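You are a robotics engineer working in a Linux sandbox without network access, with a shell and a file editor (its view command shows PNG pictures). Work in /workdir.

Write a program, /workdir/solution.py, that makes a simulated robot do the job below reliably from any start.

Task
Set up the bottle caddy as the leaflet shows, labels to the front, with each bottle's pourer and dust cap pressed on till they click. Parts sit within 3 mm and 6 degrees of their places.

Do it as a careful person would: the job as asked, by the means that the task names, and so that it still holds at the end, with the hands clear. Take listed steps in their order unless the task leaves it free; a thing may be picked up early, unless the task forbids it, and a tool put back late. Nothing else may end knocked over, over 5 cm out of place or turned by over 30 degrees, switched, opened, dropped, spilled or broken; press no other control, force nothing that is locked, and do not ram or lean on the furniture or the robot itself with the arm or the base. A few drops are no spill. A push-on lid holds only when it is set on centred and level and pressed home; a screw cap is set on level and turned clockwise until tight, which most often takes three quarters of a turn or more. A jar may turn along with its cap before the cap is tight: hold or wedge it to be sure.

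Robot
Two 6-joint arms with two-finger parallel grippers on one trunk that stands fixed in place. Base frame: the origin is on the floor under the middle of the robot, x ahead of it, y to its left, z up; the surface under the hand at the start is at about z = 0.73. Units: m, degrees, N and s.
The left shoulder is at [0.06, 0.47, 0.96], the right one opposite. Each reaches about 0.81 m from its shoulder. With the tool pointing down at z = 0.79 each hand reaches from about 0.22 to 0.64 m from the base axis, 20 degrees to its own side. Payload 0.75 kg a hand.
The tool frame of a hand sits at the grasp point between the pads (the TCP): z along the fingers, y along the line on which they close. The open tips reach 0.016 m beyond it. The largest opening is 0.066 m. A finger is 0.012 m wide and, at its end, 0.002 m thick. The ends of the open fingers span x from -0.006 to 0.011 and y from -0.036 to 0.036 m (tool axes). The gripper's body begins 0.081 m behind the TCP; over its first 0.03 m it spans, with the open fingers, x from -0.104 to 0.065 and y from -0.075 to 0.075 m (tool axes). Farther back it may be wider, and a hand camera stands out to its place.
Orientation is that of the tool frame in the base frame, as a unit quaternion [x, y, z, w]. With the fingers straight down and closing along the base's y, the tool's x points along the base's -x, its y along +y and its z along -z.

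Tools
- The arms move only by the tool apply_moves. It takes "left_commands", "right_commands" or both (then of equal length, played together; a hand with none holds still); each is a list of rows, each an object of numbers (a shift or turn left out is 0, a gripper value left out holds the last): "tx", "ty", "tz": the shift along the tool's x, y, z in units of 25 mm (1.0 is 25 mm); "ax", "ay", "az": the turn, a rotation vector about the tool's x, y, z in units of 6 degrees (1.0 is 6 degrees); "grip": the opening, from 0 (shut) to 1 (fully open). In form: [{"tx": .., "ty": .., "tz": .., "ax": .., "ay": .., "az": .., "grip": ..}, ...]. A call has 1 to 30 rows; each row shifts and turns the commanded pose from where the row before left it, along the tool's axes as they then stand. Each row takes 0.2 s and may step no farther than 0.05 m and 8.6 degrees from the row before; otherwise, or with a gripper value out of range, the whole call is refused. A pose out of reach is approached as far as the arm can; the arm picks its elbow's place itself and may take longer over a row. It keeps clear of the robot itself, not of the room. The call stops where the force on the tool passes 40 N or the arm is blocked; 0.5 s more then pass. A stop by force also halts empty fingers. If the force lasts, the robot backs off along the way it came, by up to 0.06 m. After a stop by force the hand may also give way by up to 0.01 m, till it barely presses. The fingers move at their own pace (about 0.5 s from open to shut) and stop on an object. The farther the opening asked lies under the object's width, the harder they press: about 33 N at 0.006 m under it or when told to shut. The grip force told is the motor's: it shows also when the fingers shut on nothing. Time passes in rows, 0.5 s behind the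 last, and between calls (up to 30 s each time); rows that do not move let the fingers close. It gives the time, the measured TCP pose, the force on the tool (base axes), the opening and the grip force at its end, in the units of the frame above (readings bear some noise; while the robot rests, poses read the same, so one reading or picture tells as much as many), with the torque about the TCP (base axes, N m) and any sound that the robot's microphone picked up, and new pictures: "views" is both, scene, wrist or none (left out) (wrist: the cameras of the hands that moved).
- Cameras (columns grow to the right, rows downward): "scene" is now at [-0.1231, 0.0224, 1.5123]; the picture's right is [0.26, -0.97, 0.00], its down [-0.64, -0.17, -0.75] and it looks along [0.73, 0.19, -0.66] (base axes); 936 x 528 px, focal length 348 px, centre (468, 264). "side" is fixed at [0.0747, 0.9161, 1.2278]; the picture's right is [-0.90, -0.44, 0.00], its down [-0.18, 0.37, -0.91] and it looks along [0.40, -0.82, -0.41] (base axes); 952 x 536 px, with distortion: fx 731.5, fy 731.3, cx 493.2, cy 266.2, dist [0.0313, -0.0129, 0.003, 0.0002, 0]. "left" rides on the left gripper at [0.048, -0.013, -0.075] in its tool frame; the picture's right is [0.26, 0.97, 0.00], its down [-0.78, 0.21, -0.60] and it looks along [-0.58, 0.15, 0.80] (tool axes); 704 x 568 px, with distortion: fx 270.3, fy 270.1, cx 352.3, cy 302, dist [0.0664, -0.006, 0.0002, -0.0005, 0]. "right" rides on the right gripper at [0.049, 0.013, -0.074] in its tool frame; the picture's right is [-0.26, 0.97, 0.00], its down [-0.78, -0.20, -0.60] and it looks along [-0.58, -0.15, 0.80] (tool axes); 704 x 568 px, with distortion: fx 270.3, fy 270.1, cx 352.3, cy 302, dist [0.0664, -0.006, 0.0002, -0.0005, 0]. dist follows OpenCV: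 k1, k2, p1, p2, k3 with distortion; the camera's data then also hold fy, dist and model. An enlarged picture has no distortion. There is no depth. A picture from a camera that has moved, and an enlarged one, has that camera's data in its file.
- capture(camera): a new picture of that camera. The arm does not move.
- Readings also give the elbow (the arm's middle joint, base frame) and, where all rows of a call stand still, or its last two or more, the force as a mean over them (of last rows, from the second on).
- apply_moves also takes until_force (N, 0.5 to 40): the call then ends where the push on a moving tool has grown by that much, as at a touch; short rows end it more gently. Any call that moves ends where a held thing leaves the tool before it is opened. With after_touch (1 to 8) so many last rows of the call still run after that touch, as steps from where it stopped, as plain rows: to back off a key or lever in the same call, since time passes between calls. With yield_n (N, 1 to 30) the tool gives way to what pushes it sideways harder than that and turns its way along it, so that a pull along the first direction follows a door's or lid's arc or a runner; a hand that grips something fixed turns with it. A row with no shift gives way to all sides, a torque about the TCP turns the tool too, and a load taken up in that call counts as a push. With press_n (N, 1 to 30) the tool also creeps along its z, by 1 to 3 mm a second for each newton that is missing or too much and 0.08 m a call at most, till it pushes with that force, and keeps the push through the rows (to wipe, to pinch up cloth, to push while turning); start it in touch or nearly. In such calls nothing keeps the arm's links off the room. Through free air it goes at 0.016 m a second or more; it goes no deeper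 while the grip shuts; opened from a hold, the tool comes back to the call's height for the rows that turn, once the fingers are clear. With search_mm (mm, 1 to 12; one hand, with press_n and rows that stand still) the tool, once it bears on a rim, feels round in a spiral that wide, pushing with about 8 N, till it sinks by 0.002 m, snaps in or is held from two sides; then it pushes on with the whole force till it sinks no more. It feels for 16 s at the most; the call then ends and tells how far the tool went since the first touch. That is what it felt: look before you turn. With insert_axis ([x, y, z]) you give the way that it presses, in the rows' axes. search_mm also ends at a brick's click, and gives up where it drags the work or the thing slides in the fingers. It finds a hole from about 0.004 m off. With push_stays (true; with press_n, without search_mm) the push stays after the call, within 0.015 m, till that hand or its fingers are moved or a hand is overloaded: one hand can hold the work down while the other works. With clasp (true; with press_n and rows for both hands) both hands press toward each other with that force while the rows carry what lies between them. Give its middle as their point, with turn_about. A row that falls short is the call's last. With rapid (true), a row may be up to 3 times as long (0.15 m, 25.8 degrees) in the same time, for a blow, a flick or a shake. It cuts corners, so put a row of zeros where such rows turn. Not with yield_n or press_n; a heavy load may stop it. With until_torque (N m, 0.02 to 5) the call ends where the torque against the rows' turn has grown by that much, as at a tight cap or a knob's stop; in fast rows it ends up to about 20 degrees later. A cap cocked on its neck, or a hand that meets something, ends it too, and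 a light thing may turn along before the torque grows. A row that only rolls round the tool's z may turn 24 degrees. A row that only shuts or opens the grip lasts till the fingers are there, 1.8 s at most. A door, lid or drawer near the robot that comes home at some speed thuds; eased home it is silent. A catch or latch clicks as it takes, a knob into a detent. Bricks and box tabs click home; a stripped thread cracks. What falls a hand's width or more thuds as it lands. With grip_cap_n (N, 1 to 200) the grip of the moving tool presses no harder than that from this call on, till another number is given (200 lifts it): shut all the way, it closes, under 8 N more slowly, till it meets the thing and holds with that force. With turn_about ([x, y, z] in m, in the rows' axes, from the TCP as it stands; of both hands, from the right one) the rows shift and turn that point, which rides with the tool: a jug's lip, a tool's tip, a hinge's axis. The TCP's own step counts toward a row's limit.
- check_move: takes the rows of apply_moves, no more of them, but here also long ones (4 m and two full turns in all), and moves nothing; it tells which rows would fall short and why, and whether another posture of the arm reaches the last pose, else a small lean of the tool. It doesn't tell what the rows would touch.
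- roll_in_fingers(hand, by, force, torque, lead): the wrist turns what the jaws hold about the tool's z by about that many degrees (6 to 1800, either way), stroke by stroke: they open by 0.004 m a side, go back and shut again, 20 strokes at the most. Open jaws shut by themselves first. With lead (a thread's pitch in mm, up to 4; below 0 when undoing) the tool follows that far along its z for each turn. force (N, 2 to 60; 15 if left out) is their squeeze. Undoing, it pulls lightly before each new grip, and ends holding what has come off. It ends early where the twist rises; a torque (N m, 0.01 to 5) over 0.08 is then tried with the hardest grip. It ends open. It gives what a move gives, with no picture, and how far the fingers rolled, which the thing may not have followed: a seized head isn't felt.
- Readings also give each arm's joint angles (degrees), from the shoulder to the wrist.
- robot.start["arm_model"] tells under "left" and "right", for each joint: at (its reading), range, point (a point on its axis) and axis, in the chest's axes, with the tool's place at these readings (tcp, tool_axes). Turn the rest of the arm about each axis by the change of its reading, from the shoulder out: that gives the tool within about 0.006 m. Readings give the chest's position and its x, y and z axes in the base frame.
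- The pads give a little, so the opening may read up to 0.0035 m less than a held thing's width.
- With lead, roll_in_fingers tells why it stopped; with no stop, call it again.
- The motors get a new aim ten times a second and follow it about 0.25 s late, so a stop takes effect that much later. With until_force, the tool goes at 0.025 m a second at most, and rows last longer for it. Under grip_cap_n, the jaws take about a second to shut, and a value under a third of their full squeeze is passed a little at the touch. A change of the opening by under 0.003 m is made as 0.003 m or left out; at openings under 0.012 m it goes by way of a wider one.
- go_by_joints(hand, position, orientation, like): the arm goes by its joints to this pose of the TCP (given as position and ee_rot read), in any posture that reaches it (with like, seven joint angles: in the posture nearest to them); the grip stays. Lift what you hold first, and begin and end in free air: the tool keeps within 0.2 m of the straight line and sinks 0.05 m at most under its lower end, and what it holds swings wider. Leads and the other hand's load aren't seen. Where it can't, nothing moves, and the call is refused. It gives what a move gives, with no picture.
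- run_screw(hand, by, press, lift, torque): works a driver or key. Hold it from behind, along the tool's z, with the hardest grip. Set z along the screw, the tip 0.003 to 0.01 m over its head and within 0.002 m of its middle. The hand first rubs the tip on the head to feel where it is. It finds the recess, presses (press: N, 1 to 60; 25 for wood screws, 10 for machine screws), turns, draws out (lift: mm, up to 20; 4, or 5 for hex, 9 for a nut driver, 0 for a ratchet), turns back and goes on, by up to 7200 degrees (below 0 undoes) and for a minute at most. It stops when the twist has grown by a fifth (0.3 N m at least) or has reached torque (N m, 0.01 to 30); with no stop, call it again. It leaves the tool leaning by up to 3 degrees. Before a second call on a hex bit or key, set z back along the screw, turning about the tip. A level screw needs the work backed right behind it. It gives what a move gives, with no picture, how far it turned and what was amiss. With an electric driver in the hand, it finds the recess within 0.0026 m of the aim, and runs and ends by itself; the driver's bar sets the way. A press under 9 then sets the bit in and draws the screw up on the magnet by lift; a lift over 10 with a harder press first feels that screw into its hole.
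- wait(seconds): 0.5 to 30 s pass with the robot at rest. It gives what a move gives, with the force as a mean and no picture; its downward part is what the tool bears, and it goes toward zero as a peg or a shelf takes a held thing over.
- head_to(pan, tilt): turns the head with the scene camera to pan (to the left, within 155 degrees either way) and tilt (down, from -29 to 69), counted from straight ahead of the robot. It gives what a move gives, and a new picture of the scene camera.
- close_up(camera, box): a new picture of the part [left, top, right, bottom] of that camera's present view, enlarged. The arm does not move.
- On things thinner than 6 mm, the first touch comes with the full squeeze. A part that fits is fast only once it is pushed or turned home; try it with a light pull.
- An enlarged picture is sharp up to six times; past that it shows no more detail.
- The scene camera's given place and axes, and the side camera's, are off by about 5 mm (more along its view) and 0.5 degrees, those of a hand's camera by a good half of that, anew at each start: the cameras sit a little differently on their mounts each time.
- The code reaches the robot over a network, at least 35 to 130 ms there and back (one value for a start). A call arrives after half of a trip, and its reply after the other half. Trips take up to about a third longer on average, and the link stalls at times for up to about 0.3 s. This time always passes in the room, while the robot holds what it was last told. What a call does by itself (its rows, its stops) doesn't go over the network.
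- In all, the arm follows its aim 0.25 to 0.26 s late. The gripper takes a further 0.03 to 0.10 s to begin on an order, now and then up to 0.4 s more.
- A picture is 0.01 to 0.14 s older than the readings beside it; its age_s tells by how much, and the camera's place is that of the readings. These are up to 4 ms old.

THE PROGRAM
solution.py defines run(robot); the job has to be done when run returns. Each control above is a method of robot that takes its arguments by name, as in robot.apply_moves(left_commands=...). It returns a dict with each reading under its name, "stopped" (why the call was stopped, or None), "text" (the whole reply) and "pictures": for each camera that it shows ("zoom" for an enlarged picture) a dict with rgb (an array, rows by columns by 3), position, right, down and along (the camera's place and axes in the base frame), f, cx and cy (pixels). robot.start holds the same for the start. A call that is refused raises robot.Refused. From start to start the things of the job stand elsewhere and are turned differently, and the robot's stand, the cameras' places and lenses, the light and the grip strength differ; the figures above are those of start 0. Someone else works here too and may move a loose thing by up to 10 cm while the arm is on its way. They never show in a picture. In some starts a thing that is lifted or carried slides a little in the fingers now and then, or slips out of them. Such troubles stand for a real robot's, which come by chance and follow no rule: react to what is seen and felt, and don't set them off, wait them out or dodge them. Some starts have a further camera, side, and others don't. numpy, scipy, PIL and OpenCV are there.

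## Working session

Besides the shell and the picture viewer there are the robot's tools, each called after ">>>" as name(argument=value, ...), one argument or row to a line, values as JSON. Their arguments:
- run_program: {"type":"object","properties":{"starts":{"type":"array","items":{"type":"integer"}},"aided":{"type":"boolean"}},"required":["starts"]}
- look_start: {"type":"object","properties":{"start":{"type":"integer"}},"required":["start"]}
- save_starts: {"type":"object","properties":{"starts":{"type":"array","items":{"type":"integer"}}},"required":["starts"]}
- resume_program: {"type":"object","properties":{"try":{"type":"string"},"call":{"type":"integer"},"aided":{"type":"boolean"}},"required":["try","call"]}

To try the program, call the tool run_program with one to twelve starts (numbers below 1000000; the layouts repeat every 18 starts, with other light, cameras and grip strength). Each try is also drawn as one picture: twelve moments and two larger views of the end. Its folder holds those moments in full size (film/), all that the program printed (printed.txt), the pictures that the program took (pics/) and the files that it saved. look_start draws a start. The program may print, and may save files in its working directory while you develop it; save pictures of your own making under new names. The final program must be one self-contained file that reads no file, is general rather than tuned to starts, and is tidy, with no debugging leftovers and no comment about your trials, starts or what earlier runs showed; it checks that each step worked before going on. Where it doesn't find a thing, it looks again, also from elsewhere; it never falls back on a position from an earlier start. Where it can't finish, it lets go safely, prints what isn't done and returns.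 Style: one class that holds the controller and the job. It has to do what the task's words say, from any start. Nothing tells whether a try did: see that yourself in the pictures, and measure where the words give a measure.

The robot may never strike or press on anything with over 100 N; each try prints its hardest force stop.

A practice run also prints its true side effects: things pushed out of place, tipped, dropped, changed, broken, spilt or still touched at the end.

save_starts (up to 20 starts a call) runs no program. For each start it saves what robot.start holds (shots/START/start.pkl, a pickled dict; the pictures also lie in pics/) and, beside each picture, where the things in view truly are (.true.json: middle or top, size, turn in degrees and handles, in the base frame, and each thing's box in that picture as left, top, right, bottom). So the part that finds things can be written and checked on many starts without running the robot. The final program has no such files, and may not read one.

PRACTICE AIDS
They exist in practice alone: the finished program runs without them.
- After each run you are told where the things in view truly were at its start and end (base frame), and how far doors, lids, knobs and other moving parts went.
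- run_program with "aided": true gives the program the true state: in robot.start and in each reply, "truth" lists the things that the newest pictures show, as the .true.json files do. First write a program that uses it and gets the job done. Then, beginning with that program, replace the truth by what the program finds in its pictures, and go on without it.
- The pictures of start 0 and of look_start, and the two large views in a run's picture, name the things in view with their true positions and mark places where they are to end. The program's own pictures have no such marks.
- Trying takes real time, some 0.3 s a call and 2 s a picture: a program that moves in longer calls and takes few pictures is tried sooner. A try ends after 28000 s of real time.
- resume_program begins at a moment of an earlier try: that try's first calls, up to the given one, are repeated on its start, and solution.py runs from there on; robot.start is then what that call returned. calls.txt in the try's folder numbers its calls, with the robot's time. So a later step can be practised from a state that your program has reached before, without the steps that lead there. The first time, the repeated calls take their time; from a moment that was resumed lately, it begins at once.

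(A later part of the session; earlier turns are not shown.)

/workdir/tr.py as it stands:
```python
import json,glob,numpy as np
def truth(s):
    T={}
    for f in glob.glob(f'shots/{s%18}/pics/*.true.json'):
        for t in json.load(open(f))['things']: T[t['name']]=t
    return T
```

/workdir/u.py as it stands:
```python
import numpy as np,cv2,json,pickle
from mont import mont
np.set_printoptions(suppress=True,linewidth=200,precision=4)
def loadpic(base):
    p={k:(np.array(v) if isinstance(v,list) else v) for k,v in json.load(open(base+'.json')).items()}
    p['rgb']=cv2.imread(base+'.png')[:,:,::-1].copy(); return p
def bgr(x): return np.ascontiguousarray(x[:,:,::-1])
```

```bash
cd /workdir && ls && wc -l src/*.py && cat build.sh ed.py S.py && ls runs | tail -20 && df -h . | tail -1
```

```text
S.py
__pycache__
build.sh
ed.py
exp
lay.py
mont.py
pics
py
runs
shots
solution.py
src
src_old0
start0
summ.py
tr.py
u.py
v
   85 src/a_geometry.py
  221 src/b_shapes.py
   83 src/c_arm.py
  132 src/d_camera.py
  176 src/e_fit.py
  126 src/f_find.py
  191 src/g_plan.py
  653 src/h_job1.py
 1667 total
#!/bin/bash
# usage: build.sh [extra files]  -> solution.py
cat src/*.py "$@" > solution.py; python3 -m py_compile solution.py && wc -l solution.py
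def sub(f,*pairs):
    f='/workdir/'+(f if '/' in f or f.endswith('.py') else __import__('glob').glob(f'src/{f}*.py',root_dir='/workdir')[0]); s=open(f).read()
    for a,b in zip(pairs[::2],pairs[1::2]):
        assert s.count(a)==1,(f,s.count(a),a); s=s.replace(a,b)
    open(f,'w').write(s)
def between(f,a,b,new):
    f='/workdir/'+__import__('glob').glob(f'src/{f}*.py',root_dir='/workdir')[0]; s=open(f).read()
    assert s.count(a)==1,(f,s.count(a),a); i=s.index(a); j=s.index(b,i+1) if b else len(s)
    open(f,'w').write(s[:i]+new+s[j:])
import glob
from u import *
for _f in sorted(glob.glob('/workdir/src/*.py')): exec(compile(open(_f).read(),_f,'exec'))
def loadlog(run):
    L=pickle.load(open(run+'/log.pkl','rb'))
    V=[]
    for e in L:
        if e['pic'] is None: continue
        v=make_view(e['pic'],'scene' if e['tag'].startswith('scene') else e['h'],e['r']); v.tag=e['tag']; v.r=e['r']; V.append(v)
    return V
def showerr(e):
    for h in SIDES: print(' ',h,'z',np.round(e[h][ZEROS]/DEG,2),'shift',np.round(e[h][SHIFT]/MM,1),'mount',np.round(e[h][MOUNT][:3]/MM,1),np.round(e[h][MOUNT][3:]/DEG,2))
    print('  scene',np.round(e['scene'][:3]/MM,1),np.round(e['scene'][3:]/DEG,2))
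U6=np.r_[[MM]*3,[DEG]*3]
def calibrated(run):
    V=loadlog(run); e,P=pickle.load(open(run+'/err.pkl','rb'))
    for v in V: v.pose=camera_pose(v,e[v.camera])
    return V,e,P
def rectify(v,pose,o,a,b,ra,rb,s=3,grid=20,lines=True):
    A,B=np.meshgrid(np.arange(ra[0],ra[1],1/s),np.arange(rb[0],rb[1],1/s*np.sign(rb[1]-rb[0])))
    P=carry(pose,(np.array(o)+A[...,None]*np.array(a)+B[...,None]*np.array(b))*MM)
    im=cv2.remap(bgr(v.rgb),project(v,P).astype(np.float32),None,cv2.INTER_CUBIC); im=(255*(im/255)**.65).astype(np.uint8); ov=im.copy()
    for x in range(-400,400,grid):
        X=int((x-ra[0])*s); Y=int((x-rb[0])*s*np.sign(rb[1]-rb[0]))
        cv2.line(ov,(X,0),(X,9999 if lines else 8),(0,255,0)); cv2.line(ov,(0,Y),(9999 if lines else 8,Y),(0,255,0))
        for i in(im,ov): cv2.putText(i,str(x),(X+1,12),0,.35,(255,255,0)); cv2.putText(i,str(x),(1,Y-1),0,.35,(255,255,0))
    return cv2.addWeighted(im,.7,ov,.3,0)
import tr
def tpose(t):
    return frame([*t['centre'][:2],t['foot_top_z'][0]],about(EZ,t['yaw']*DEG))
def draw(v,shape,pose,screens=(),im=None,col=(0,255,0)):
    im=bgr(v.rgb) if im is None else im
    for p in outline(v,shape,pose,screens).pixels: cv2.circle(im,(int(p[0]*16),int(p[1]*16)),9,col,-1,cv2.LINE_AA,4)
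    return im
def gauged(s):
    V,e,P=calibrated(f'runs/007_start{s}'); T=tr.truth(s); G=tpose(T['bottle caddy'])@inverse(pickle.load(open(f'runs/007_start{s}/caddy.pkl','rb')))
    for v in V: v.pose=G@v.pose
    return V,T,carry(G,P)
def sideview(v,p,r,z,s,grid,lines=True):
    d=unit((v.pose[:3,3]-p)*[1,1,0]); return rectify(v,frame(p),[0,0,0],np.cross(EZ,d),EZ,(-r,r),z,s,grid,lines)
RUNS={int(p.split('start')[1])%18:p for p in sorted(glob.glob('/workdir/runs/00[89]_start*'))}
def load(l,cal=True):
    D=pickle.load(open(RUNS[l]+'/data.pkl','rb')); V=[Record(**d) for d in D['V']]
    for v in V: v.rgb=cv2.imdecode(v.rgb,1)
    if cal:
        e,P,n=pickle.load(open(RUNS[l]+'/err.pkl','rb'))
        j=Record(errors=e,cameras={c:Record(white=np.full(3,170.)) for c in e})
        for v in V: CaddyJob.aimed(j,v)
        return V,D['T'],e,P,D['log']
    return V,D['T']
def draw(v,shape,pose,screens=[],im=None,col=(0,255,0),k=1):
    im=cv2.resize(bgr(v.rgb),None,fx=k,fy=k,interpolation=cv2.INTER_CUBIC) if im is None else im
    o=outline(v,shape,pose,screens)
    for p in ((o.pixels+.5)*k-.5 if o else []): cv2.circle(im,(int(p[0]*16),int(p[1]*16)),9,col,-1,cv2.LINE_AA,4)
    return im
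def crop(v,shape,pose,screens=[],size=240,grow=1.35,dots=True):
    p=project(v,carry(pose,shape.corners)); c=(p.min(0)+p.max(0))/2; k=size/(np.ptp(p,axis=0).max()*grow)
    im=cv2.warpAffine(bgr(v.rgb),np.c_[np.eye(2)*k,size/2-k*c],(size,size),flags=cv2.INTER_CUBIC); im=(255*(im/255)**.7).astype(np.uint8)
    o=outline(v,shape,pose,screens)
    for p in ((o.pixels-c)*k+size/2 if o and dots else []): cv2.circle(im,(int(p[0]*16),int(p[1]*16)),7,(255,255,0),-1,cv2.LINE_AA,4)
    return im
NAMES={'caddy':'bottle caddy','holder':'pourer holder','leaflet':'leaflet','green bottle':'square vermouth bottle','red bottle':'square red bitter bottle','yellow bottle':'square pimento dram bottle','large measure':'large thimble measure','small measure':'small thimble measure',**{c+' pourer':c+' pourer' for c in('green','red','yellow')},**{c+' cap':c+' dust cap' for c in('green','red','yellow')}}
COL=dict(green=GREEN,red=RED,yellow=YELLOW)
SH={'caddy':caddy_shape(),'holder':holder_shape(),'leaflet':leaflet_shape(),'large measure':measure_shape(17.5,40),'small measure':measure_shape(14.5,31)}
for c,k in COL.items(): SH.update({c+' bottle':bottle_shape(k),c+' pourer':pourer_shape(k),c+' cap':cap_shape(k)})
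def truepose(T,n):
    t=T[NAMES[n]]
    if n=='leaflet': return tpose(t)@frame([0,-.1,0])
    if t['tilt']>45: return frame(t['centre'],about(EZ,t['yaw']*DEG)@about(EY,t['tilt']*DEG))@frame(-SH[n].middle)
    return tpose(t)
def balance(V):
    pts=grid(np.linspace(.25,.6,15),np.linspace(-.35,.35,29),[TABLE])
    for c in('scene','left','right'):
        vs=[v for v in V if v.camera==c]
        w=np.median(np.vstack([sample(v.rgb,project(v,pts)[None])[0][in_sight(v,pts,[])] for v in vs]),axis=0)/WOOD
        for v in vs: v.white=w
def G(l):
    V,T,e,P,log=load(l); balance(V); g=pickle.load(open(RUNS[l]+'/gauge.pkl','rb'))
    for v in V: v.pose=g@v.pose; v.screens=placed(v.screens,g)
    return V,{n:truepose(T,n) for n in NAMES if NAMES[n] in T},carry(g,P)
def others(TP,n): return [s for k in TP if k!=n for s in placed(SH[k].solids,TP[k])]
def data(run):
    D=pickle.load(open(glob.glob(f'/workdir/runs/{run}*')[0]+'/data.pkl','rb')); D['V']=[Record(**d) for d in D['V']]
    for v in D['V']:
        v.rgb=cv2.imdecode(v.rgb,1); CaddyJob.aimed(Record(errors=D['errors'],cameras={v.camera:v}),v)
    return Record(**D)
class R_:
    def __init__(s,run):
        s.__dict__.update(pickle.load(open(glob.glob(f'/workdir/runs/{run}')[0]+'/data.pkl','rb'))); s.c={}
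    def view(s,i):
        if i not in s.c:
            v=Record(**s.V[i]); v.rgb=cv2.imdecode(v.rgb,1); s.c[i]=CaddyJob.aimed(Record(errors=s.errors,cameras={c:Record(**d) for c,d in s.cameras.items()}),v)
        return s.c[i]
    def fit(s,k):
        f=Record(**s.fits[k]); f.V=[s.view(i) for i in f.views]; f.shape=SH.get(f.name) or bottle_shape(); f.screens=others(f.things,f.name); f.r=f.r and Record(**f.r); return f
    def show(s,*ks,size=380,cols=4,most=2,grow=1.3,dots=True):
        ims=[]
        for k in ks:
            f=s.fit(k); p=f.r.pose if f.r else f.expected
            ims+=[crop(v,f.shape,p,f.screens,size,grow,dots) for v in (f.V if len(f.V)<=most else [e.view for e in outlines(f.V,f.shape,p,f.screens,most)])]
        mont(ims,cols,1,'v/a.png')
008_start26
008_start41
009_start27
009_start28
009_start29
009_start30
009_start31
009_start32
009_start33
009_start34
009_start35
010_start6
011_start10
011_start3
012_start22
012_start3
013_start10
013_start12
013_start3
013_start8
/dev/vda        252G  4.3G   77G   6% /
```

```bash
cd /workdir && cat src/a_*.py src/b_*.py src/c_*.py
```

```text
"""Set up the bottle caddy: bottles, pourers, dust caps and measures, in the leaflet's order."""
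import contextlib
import functools
import itertools
from types import SimpleNamespace as Record

import cv2
import numpy as np
from scipy.linalg import block_diag
from scipy.sparse import coo_matrix
from scipy.sparse.csgraph import connected_components
from scipy.spatial import ConvexHull
from scipy.spatial.transform import Rotation

MM = 0.001
DEG = np.pi / 180
EX, EY, EZ = np.eye(3)


# ---------------------------------------------------------------- poses (4 x 4 matrices)

def unit(v):
    v = np.asarray(v, float)
    return v / np.maximum(np.linalg.norm(v, axis=-1, keepdims=True), 1e-12)


def wrap(angle):
    return (angle + np.pi) % (2 * np.pi) - np.pi


def turn(vector):
    return cv2.Rodrigues(np.asarray(vector, float))[0]


def frame(place=(0, 0, 0), axes=np.eye(3)):
    pose = np.zeros((*np.broadcast_shapes(np.shape(place)[:-1], axes.shape[:-2]), 4, 4))
    pose[..., :3, :3], pose[..., :3, 3], pose[..., 3, 3] = axes, place, 1
    return pose


def inverse(pose):
    return frame(-pose[:3, :3].T @ pose[:3, 3], pose[:3, :3].T)


def carry(pose, points):
    points = np.asarray(points)
    return points @ np.swapaxes(pose[..., :3, :3], -1, -2) + (pose[..., None, :3, 3] if points.ndim > 1 else pose[..., :3, 3])


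def nudged(pose, step):
    """The pose shifted by step[:3] and turned about its own origin by step[3:]."""
    return frame(pose[:3, 3] + step[:3], turn(step[3:]) @ pose[:3, :3])


def difference(pose, origin):
    """The step with which nudged() leads from origin to pose."""
    spin = Rotation.from_matrix(pose[:3, :3] @ origin[:3, :3].T).as_rotvec()
    return np.r_[pose[:3, 3] - origin[:3, 3], spin]


def shifted(pose, shift):
    return frame(pose[..., :3, 3] + shift, pose[..., :3, :3])


def cross_matrix(v):
    return np.array([[0, -v[2], v[1]], [v[2], 0, -v[0]], [-v[1], v[0], 0]])


def about(axis, angle):
    cross, angle = cross_matrix(axis), np.asarray(angle)[..., None, None]
    return np.eye(3) + np.sin(angle) * cross + (1 - np.cos(angle)) * (cross @ cross)


def lever(arm):
    """Turns a small motion about one point into the same motion about that point plus arm."""
    matrix = np.eye(6)
    matrix[:3, 3:] = -cross_matrix(arm)
    return matrix


def spread(shift_mm, turn_deg, axes=np.eye(3)):
    """Covariance of a pose from its standard deviations along and about the given axes."""
    sigma = np.r_[np.ones(3) * shift_mm * MM, np.ones(3) * turn_deg * DEG]
    both = np.kron(np.eye(2), axes)
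    return both @ np.diag(sigma ** 2) @ both.T


# ---------------------------------------------------------------- shapes (given in mm, standing on z = 0, front at -y)
# An edge sample is a row: point, direction, the normals of the two faces that meet there, when it shows,
# the colour on its inner side, and its weight. A mark is a row: point, colour, and 1 or -1 for has it or hasn't.

ANY, GREEN, RED, YELLOW, WINE, DARK, GREY, WHITE, PAPER = range(9)
ON_OUTLINE, AS_CREASE, FROM_FRONT = range(3)


def edge_rows(points, along, first, second, shows=AS_CREASE, colour=ANY, weight=1.0):
    count = len(points)
    vectors = [np.broadcast_to(unit(v), (count, 3)) for v in (along, first, second)]
    return np.hstack([np.asarray(points) * MM, *vectors, np.tile([shows, colour, weight], (count, 1))])


def line(start, end, first, second, pitch, **kind):
    start, end = np.array(start, float), np.array(end, float)
    count = max(1, round(np.linalg.norm(end - start) / pitch))
    return edge_rows(start + np.outer((np.arange(count) + 0.5) / count, end - start), end - start, first, second, **kind)


def spokes(count, phase=0.0):
    angle = (np.arange(count) + phase) * 2 * np.pi / count
    return np.c_[np.cos(angle), np.sin(angle), np.zeros(count)]


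def circle(centre, radius, first, second, pitch, **kind):
    """A level circle; its faces' normals are given as (outward, upward)."""
    out = spokes(max(12, round(2 * np.pi * radius / pitch)))
    return edge_rows(centre + radius * out, np.cross(EZ, out), *(out * a + EZ * b for a, b in (first, second)), **kind)


def rectangle(centre, half, first, second, pitch, **kind):
    """A level rectangle; its faces' normals are given as (outward, upward)."""
    rows = []
    for out in spokes(4):
        middle, reach = centre + out * np.r_[half, 0], np.cross(EZ, out) * np.r_[half, 0]
        rows.append(line(middle - reach, middle + reach, *(out * a + EZ * b for a, b in (first, second)), pitch, **kind))
    return np.vstack(rows)


def flank(low, high, pitch, core=(0, 0), **kind):
    """The outline of a cone from low to high, each (radius, z), or of a block's core rounded by that radius."""
    rows = []
    for out, *faces in zip(spokes(32, 0.5), spokes(32), spokes(32, 1)):
        ends = [np.sign(out) * np.r_[core, 0] + radius * out + z * EZ for radius, z in (low, high)]
        normals = [face * (high[1] - low[1]) + EZ * (low[0] - high[0]) for face in faces]
        rows.append(line(*ends, *normals, pitch, shows=ON_OUTLINE, **kind))
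    return np.vstack(rows)


def border(corners, pitch, **kind):
    """The border of a flat sheet whose corners run anticlockwise when seen from its front."""
    corners = np.array(corners, float)
    front = np.cross(corners[1] - corners[0], corners[2] - corners[1])
    return np.vstack([line(start, end, front, np.cross(end - start, front), pitch, shows=FROM_FRONT, **kind)
                      for start, end in zip(corners, np.roll(corners, -1, axis=0))])


def grid(xs, ys, zs):
    return np.array(list(itertools.product(xs, ys, zs)), float)


def rings(*profile, count=12):
    return np.vstack([radius * spokes(count) + z * EZ for radius, z in profile])


def marks(points, colour, sign=1):
    return np.c_[np.asarray(points) * MM, np.tile([colour, sign], (len(points), 1))]


def solid(*points):
    """The convex hull of the points: its corners and its planes (normal, offset; negative inside)."""
    hull = ConvexHull(np.vstack(points) * MM)
    return Record(corners=hull.points[hull.vertices],
                  planes=hull.equations[np.unique(hull.equations.round(5), axis=0, return_index=True)[1]])


def placed(solids, pose):
    return [Record(corners=carry(pose, part.corners), planes=part.planes @ inverse(pose)) for part in solids]


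def make_shape(edges, tells, solids, **traits):
    corners = np.vstack([part.corners for part in solids])
    return Record(edges=np.vstack(edges), marks=np.vstack(tells), solids=solids, corners=corners,
                  middle=(corners.min(0) + corners.max(0)) / 2, **traits)


def grasp(height, reach, width):
    """The pads take a part at this height on its axis, where it is this wide, and the tips reach this far past it."""
    return Record(point=height * MM * EZ, pads=np.array([2, 0, 16 - reach]) * MM, width=width * MM,
                  opening=(width + 16) * MM)


SQUARE_POCKETS = {GREEN: (-104, 0, 10), RED: (-34, 0, 10), YELLOW: (36, 0, 10)}
ROUND_POCKETS = {"large": ((96, 16, 24), 17.5, 40), "small": ((138, -16, 24), 14.5, 31)}


def caddy_shape():
    edges = [rectangle(36 * EZ, (160, 45), (1, 0), (0, 1), 6), flank((0, 6), (0, 34), 6, core=(160, 45))]
    for x, y, _ in SQUARE_POCKETS.values():
        edges += [rectangle((x, y, 34), (24, 24), (-1, 0), (-1, 1), 6),
                  rectangle((x, y, 36), (26, 26), (0, 1), (-1, 1), 6, shows=ON_OUTLINE)]
    for (x, y, _), radius, _ in ROUND_POCKETS.values():
        edges += [circle((x, y, 34), radius + 0.8, (-1, 0), (-1, 1), 6),
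                  circle((x, y, 36), radius + 2.8, (0, 1), (-1, 1), 6, shows=ON_OUTLINE)]
    along = np.linspace(-148, 148, 10)
    tells = [marks(grid(along, (-34, 34), [30]), DARK), marks(grid(along[::2], (-75, 75), [18]), DARK, -1),
             marks(grid((-185, 185), (-30, -15, 0, 15, 30), [18]), DARK, -1)]
    return make_shape(edges, tells, [solid(grid((-160, 160), (-45, 45), (0, 36)))], kind="caddy", turns=1, least_match=0.42)


def leaflet_shape():
    lean = about(EX, -30 * DEG).T
    sheet = np.array([(-210, 0, 6), (210, 0, 6), (210, 0, 303), (-210, 0, 303)]) @ lean
    across, up = np.linspace(-195, 195, 8), np.linspace(20, 285, 6)
    tells = [marks(grid(across, [0], up[[0, -1]]) @ lean, WHITE), marks(grid(across[[0, -1]], [0], up) @ lean, WHITE),
             marks(grid(across, [0], (-12, 322)) @ lean, WHITE, -1), marks(grid((-228, 228), [0], up) @ lean, WHITE, -1)]
    return make_shape([border(sheet, 10)], tells, [solid(sheet, grid((-210, 210), (0, 193), [0]))],
                      kind="leaflet", turns=1, least_match=0.45)


def holder_shape():
    along = np.linspace(-82, 82, 8)
    tells = [marks(grid((-19, 19), along, [24]), WHITE), marks(grid((-36, 36), along[1::2], [24]), WHITE, -1),
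             marks(grid((-18, -6, 6, 18), (-102, 102), [24]), WHITE, -1)]
    return make_shape([rectangle(24 * EZ, (25, 90), (1, 0), (0, 1), 4)], tells,
                      [solid(grid((-25, 25), (-90, 90), (0, 24)))], kind="holder", turns=2, least_match=0.45)


def label_marks(low, high):
    return grid((-12, -8, 8, 12), [-23], np.linspace(low, high, 3)) * MM


def bottle_shape(colour=None):
    """Without a colour: a bottle whose label hasn't been seen."""
    edges = [flank((5, 14), (5, 82), 4, core=(18, 18), weight=0.7), flank((12, 108), (12, 120), 2.5),
             circle(127 * EZ, 13.4, (1, 0), (1, 1), 1.5, shows=ON_OUTLINE), flank((13.4, 121), (13.4, 127), 1.5),
             circle(128 * EZ, 12.4, (1, 1), (0, 1), 1.5, shows=ON_OUTLINE),
             circle(128 * EZ, 10.2, (0, 1), (-1, 1), 2.5, weight=0.5)]
    for out in spokes(4):
        middle, reach = 23 * out + 84 * EZ, 18 * np.cross(EZ, out)
        edges.append(line(middle - reach, middle + reach, out, out + 0.8 * EZ, 2.5, shows=ON_OUTLINE))
    if colour:
        edges.append(border([(-16, -23, 64), (16, -23, 64), (16, -23, 80.5), (-16, -23, 80.5)], 2, colour=colour))
        edges += [line((x, -23, 38), (x, -23, 63), -EY, x * EX, 2, shows=FROM_FRONT) for x in (-16, 16)]
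    body = np.vstack([grid((-23, 23), (-20, 20), (0, 84)), grid((-20, 20), (-23, 23), (0, 84))])
    tells = [marks(rings((19, 40), (13, 62), (8, 72), count=8), WINE), marks(rings((52, 75), count=8), WINE, -1)]
    return make_shape(edges, tells, [solid(body, rings((13, 105), count=8)), solid(rings((13.4, 100), (13.4, 128)))],
                      kind="bottle", turns=1 if colour else 4, least_match=0.42, grasp=grasp(122, 14, 26.8), entry=26 * MM)


def pourer_shape(colour):
    collar = dict(shows=ON_OUTLINE, colour=colour)
    edges = [flank((14.5, 21.5), (14.5, 32), 1.5, colour=colour), circle(20 * EZ, 13, (1, -1), (0, -1), 1.5, **collar),
             circle(21.5 * EZ, 14.5, (1, 0), (1, -1), 1.5, **collar), circle(32 * EZ, 14.5, (1, 0), (6, 5), 1.5, **collar),
             circle(35 * EZ, 12, (6, 5), (0, 1), 1.5, **collar), circle(4 * EZ, 8.5, (1, 1), (1, -1), 2, shows=ON_OUTLINE),
             flank((4.2, 42), (3, 62), 3), flank((3, 62), (3, 72), 3), circle(72 * EZ, 2.3, (0, 1), (-1, 0), 0.8)]
    tells = [marks(rings((9, 28), count=12), colour), marks(rings((27, 28), count=8), colour, -1)]
    solids = [solid(rings((6, 0), (8.5, 4), (8.5, 20))), solid(rings((13, 20), (14.5, 21.5), (14.5, 32), (12, 35))),
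              solid(rings((5, 35), (3, 72), count=8))]
    return make_shape(edges, tells, solids, kind="pourer", turns=0, least_match=0.37, grasp=grasp(27, 6, 29), entry=20 * MM)


def cap_shape(colour):
    rim = dict(shows=ON_OUTLINE, colour=colour)
    edges = [flank((7.5, 0), (7.5, 20), 1, colour=colour), flank((7.5, 20), (5.5, 24), 1, colour=colour),
             circle(0 * EZ, 7.5, (1, 0), (0, -1), 1, **rim), circle(20 * EZ, 7.5, (1, 0), (2, 1), 1, **rim),
             circle(24 * EZ, 5.5, (2, 1), (0, 1), 1, **rim),
             circle(24 * EZ, 5.5, (0, 1), (2, 1), 1.5, shows=FROM_FRONT), circle(0 * EZ, 7.5, (0, -1), (1, 0), 2, shows=FROM_FRONT)]
    tells = [marks(rings((3, 7), (3, 17), count=6), colour), marks(rings((21, 12), count=12), colour, -1)]
    return make_shape(edges, tells, [solid(rings((7.5, 0), (7.5, 20), (5.5, 24)))],
                      kind="cap", turns=0, least_match=0.35, grasp=grasp(13, 6, 15), entry=15 * MM)


def measure_shape(radius, height):
    edges = [circle(height * EZ, radius - 0.5, (1, 0), (0, 1), 1.5), flank((radius, 2), (radius, height), 3, weight=0.5)]
    tells = [marks(rings((radius - 4, height), (5, height), count=8), GREY),
             marks(rings((radius + 6, height), count=12), GREY, -1)]
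    return make_shape(edges, tells, [solid(rings((radius, 0), (radius, height)))],
                      kind="measure", turns=0, least_match=0.5, grasp=grasp(height - 9, 8, 2 * radius), entry=12 * MM)


# The hand in tool axes, as stacks of rectangles (z, x from, x to, y from, y to); a finger's y counts from its pad.
WIDEST = 66 * MM
FINGER = [(16, -3, 8, 0, 2), (-20, -18, 15, 0, 21), (-30, -23, 18, 1, 25), (-43, -28, 26, 2, 29), (-75, -23, 21, 2, 29)]
HAND_BODY = [[(-73, -24, 18, -76, 76), (-99, -36, 28, -76, 76)], [(-99, -44, 16, -22, 22), (-135, -44, 20, -22, 22)],
             [(-94, -106, -95, -25, 25), (-116, -116, -44, -25, 25), (-138, -90, -44, -25, 25)]]
HAND_CAMERA = [(-64, 44, 58, -28, 28), (-80, 36, 68, -30, 30), (-93, 16, 62, -26, 26)]


def sections(stack):
    return [grid((x0, x1), (y0, y1), [z]) for z, x0, x1, y0, y1 in stack]


def finger_stack(side, gap):
    return (np.array(FINGER, float) + np.array([0, 0, 0, 1, 1]) * gap / MM / 2) * (1, 1, 1, side, side)


def hand_solids(gap):
    stacks = [finger_stack(-1, gap), finger_stack(1, gap), *HAND_BODY]
    return [solid(*pair) for stack in stacks for pair in itertools.pairwise(sections(stack))]


def skin(stack, pitch):
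    """Points all over the surface of a stack."""
    points = []
    for upper, lower in itertools.pairwise(np.array(stack, float)):
        for z, x0, x1, y0, y1 in np.linspace(upper, lower, 2 + int((upper[0] - lower[0]) / pitch)):
            layer = grid(*(np.linspace(a, b, 2 + int(abs(b - a) / pitch)) for a, b in ((x0, x1), (y0, y1))), [z])
            points.append(layer[np.isin(layer[:, 0], (x0, x1)) | np.isin(layer[:, 1], (y0, y1)) | (z == stack[0][0])])
    return np.unique(np.vstack(points), axis=0) * MM


@functools.cache
def hand_balls(gap):
    """Small balls (centre, radius) that cover the hand, with more allowance the farther they are from the tips."""
    points = np.vstack([skin(finger_stack(side, gap), 11) for side in (-1, 1)]
                       + [skin(stack, 22) for stack in (*HAND_BODY, HAND_CAMERA)])
    return np.c_[points, 0.05 * (16 * MM - points[:, 2])]


# ---------------------------------------------------------------- the arms
# The functions here take one set of joint angles (or one pose) or a whole stack of them.

SIDES = {"left": 1, "right": -1}
SHOULDER = {hand: np.array([0.06, 0.47 * side, 0.96]) for hand, side in SIDES.items()}
UPPER_ARM, FOREARM, WRIST_TO_TCP = 0.305853, 0.3, 0.19974
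ELBOW_CRANK = np.arctan2(0.05955, 0.3)
# The ranges that are used: inside the joints' limits, and short of a straight elbow or wrist.
JOINT_LOW = np.array([-110, -60, 24, -150, 18, -166]) * DEG
JOINT_HIGH = np.array([110, 66, 160, 150, 119, 166]) * DEG
STIFFNESS = np.array([140, 240, 300, 78, 90, 20])
# How an arm differs from its readings: the joints' zeros, a shift of the tool, the camera's mount.
ZEROS, SHIFT, MOUNT = slice(0, 6), slice(6, 9), slice(9, 15)
ARM_ERROR_SIGMA = np.repeat([1.5 * DEG, 3 * DEG, 8 * MM, 3 * MM, 0.3 * DEG], 3)


def tool_axes(heading, tilt):
    """The fingers point down, leaning by tilt toward the heading."""
    return about(EZ, heading) @ about(EY, np.pi - tilt)


def posture(hand, degrees):
    """Joint angles of either arm from those of the right one."""
    return np.array(degrees) * DEG * np.where([1, 0, 0, 1, 0, 1], -SIDES[hand], 1)


def linkage(hand, q):
    """The tool's pose, a point on each joint's axis, and the axes."""
    q = np.moveaxis(q, -1, 0)
    plane = about(EZ, q[0])
    elbow = SHOULDER[hand] + UPPER_ARM * (plane @ about(EY, q[1] + ELBOW_CRANK))[..., 2]
    forearm = plane @ about(EY, q[1] + q[2]) @ about(EZ, q[3])
    wrist = elbow + FOREARM * forearm[..., 2]
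    axes = forearm @ about(EY, q[4]) @ about(EZ, q[5])
    shoulder = np.broadcast_to(SHOULDER[hand], elbow.shape)
    return (frame(wrist + WRIST_TO_TCP * axes[..., 2], axes),
            np.stack([shoulder, shoulder, elbow, wrist, wrist, wrist], -2),
            np.stack([plane[..., 2], plane[..., 1], plane[..., 1], forearm[..., 2], forearm[..., 1], axes[..., 2]], -2))


def tool_pose(hand, q):
    return linkage(hand, q)[0]


def joints_for(hand, pose):
    """Inverse kinematics, elbow up; toward a pose out of reach the arm is stretched."""
    axes = pose[..., :3, :3]
    x, y, z = np.moveaxis(pose[..., :3, 3] - WRIST_TO_TCP * axes[..., 2] - SHOULDER[hand], -1, 0)
    bend = np.arccos(np.clip((x * x + y * y + z * z - UPPER_ARM ** 2 - FOREARM ** 2) / (2 * UPPER_ARM * FOREARM), -1, 1))
    lean = np.arctan2(np.hypot(x, y), z) - np.arctan2(FOREARM * np.sin(bend), UPPER_ARM + FOREARM * np.cos(bend))
    rest = np.swapaxes(about(EZ, np.arctan2(y, x)) @ about(EY, lean + bend), -1, -2) @ axes
    return np.stack([np.arctan2(y, x), lean - ELBOW_CRANK, bend + ELBOW_CRANK,
                     np.arctan2(rest[..., 1, 2], rest[..., 0, 2]), np.arccos(np.clip(rest[..., 2, 2], -1, 1)),
                     np.arctan2(rest[..., 2, 1], -rest[..., 2, 0])], -1)


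def joint_room(q):
    return np.minimum(q - JOINT_LOW, JOINT_HIGH - q).min(-1)


def weight_torques(hand, q, load, links=1.0):
    """What a load (N) at the TCP and the links' own weight put on each joint."""
    pose, points, axes = linkage(hand, q)
    _, shoulder, elbow, wrist = np.moveaxis(points, -2, 0)[:4]
    weights = [(1, 8 * links, (shoulder + elbow) / 2), (2, 7 * links, (elbow + wrist) / 2),
               (5, 9 * links, wrist + 0.07 * pose[..., :3, 2]), (5, load, pose[..., :3, 3])]
    return sum(weight * ((place[..., None, :] - points) * np.cross(axes, EZ)).sum(-1) * (np.arange(6) <= last)
               for last, weight, place in weights)


def read_pose(reply, hand):
    return frame(reply[f"{hand}_position"], Rotation.from_quat(reply[f"{hand}_ee_rot"]).as_matrix())


def true_joints(hand, reading, error):
    return joints_for(hand, shifted(reading, error[SHIFT])) + error[ZEROS]


def reading_at(hand, q, error):
    """The pose that the robot reads when its joints truly stand at q."""
    return shifted(tool_pose(hand, q - error[ZEROS]), -error[SHIFT])
```

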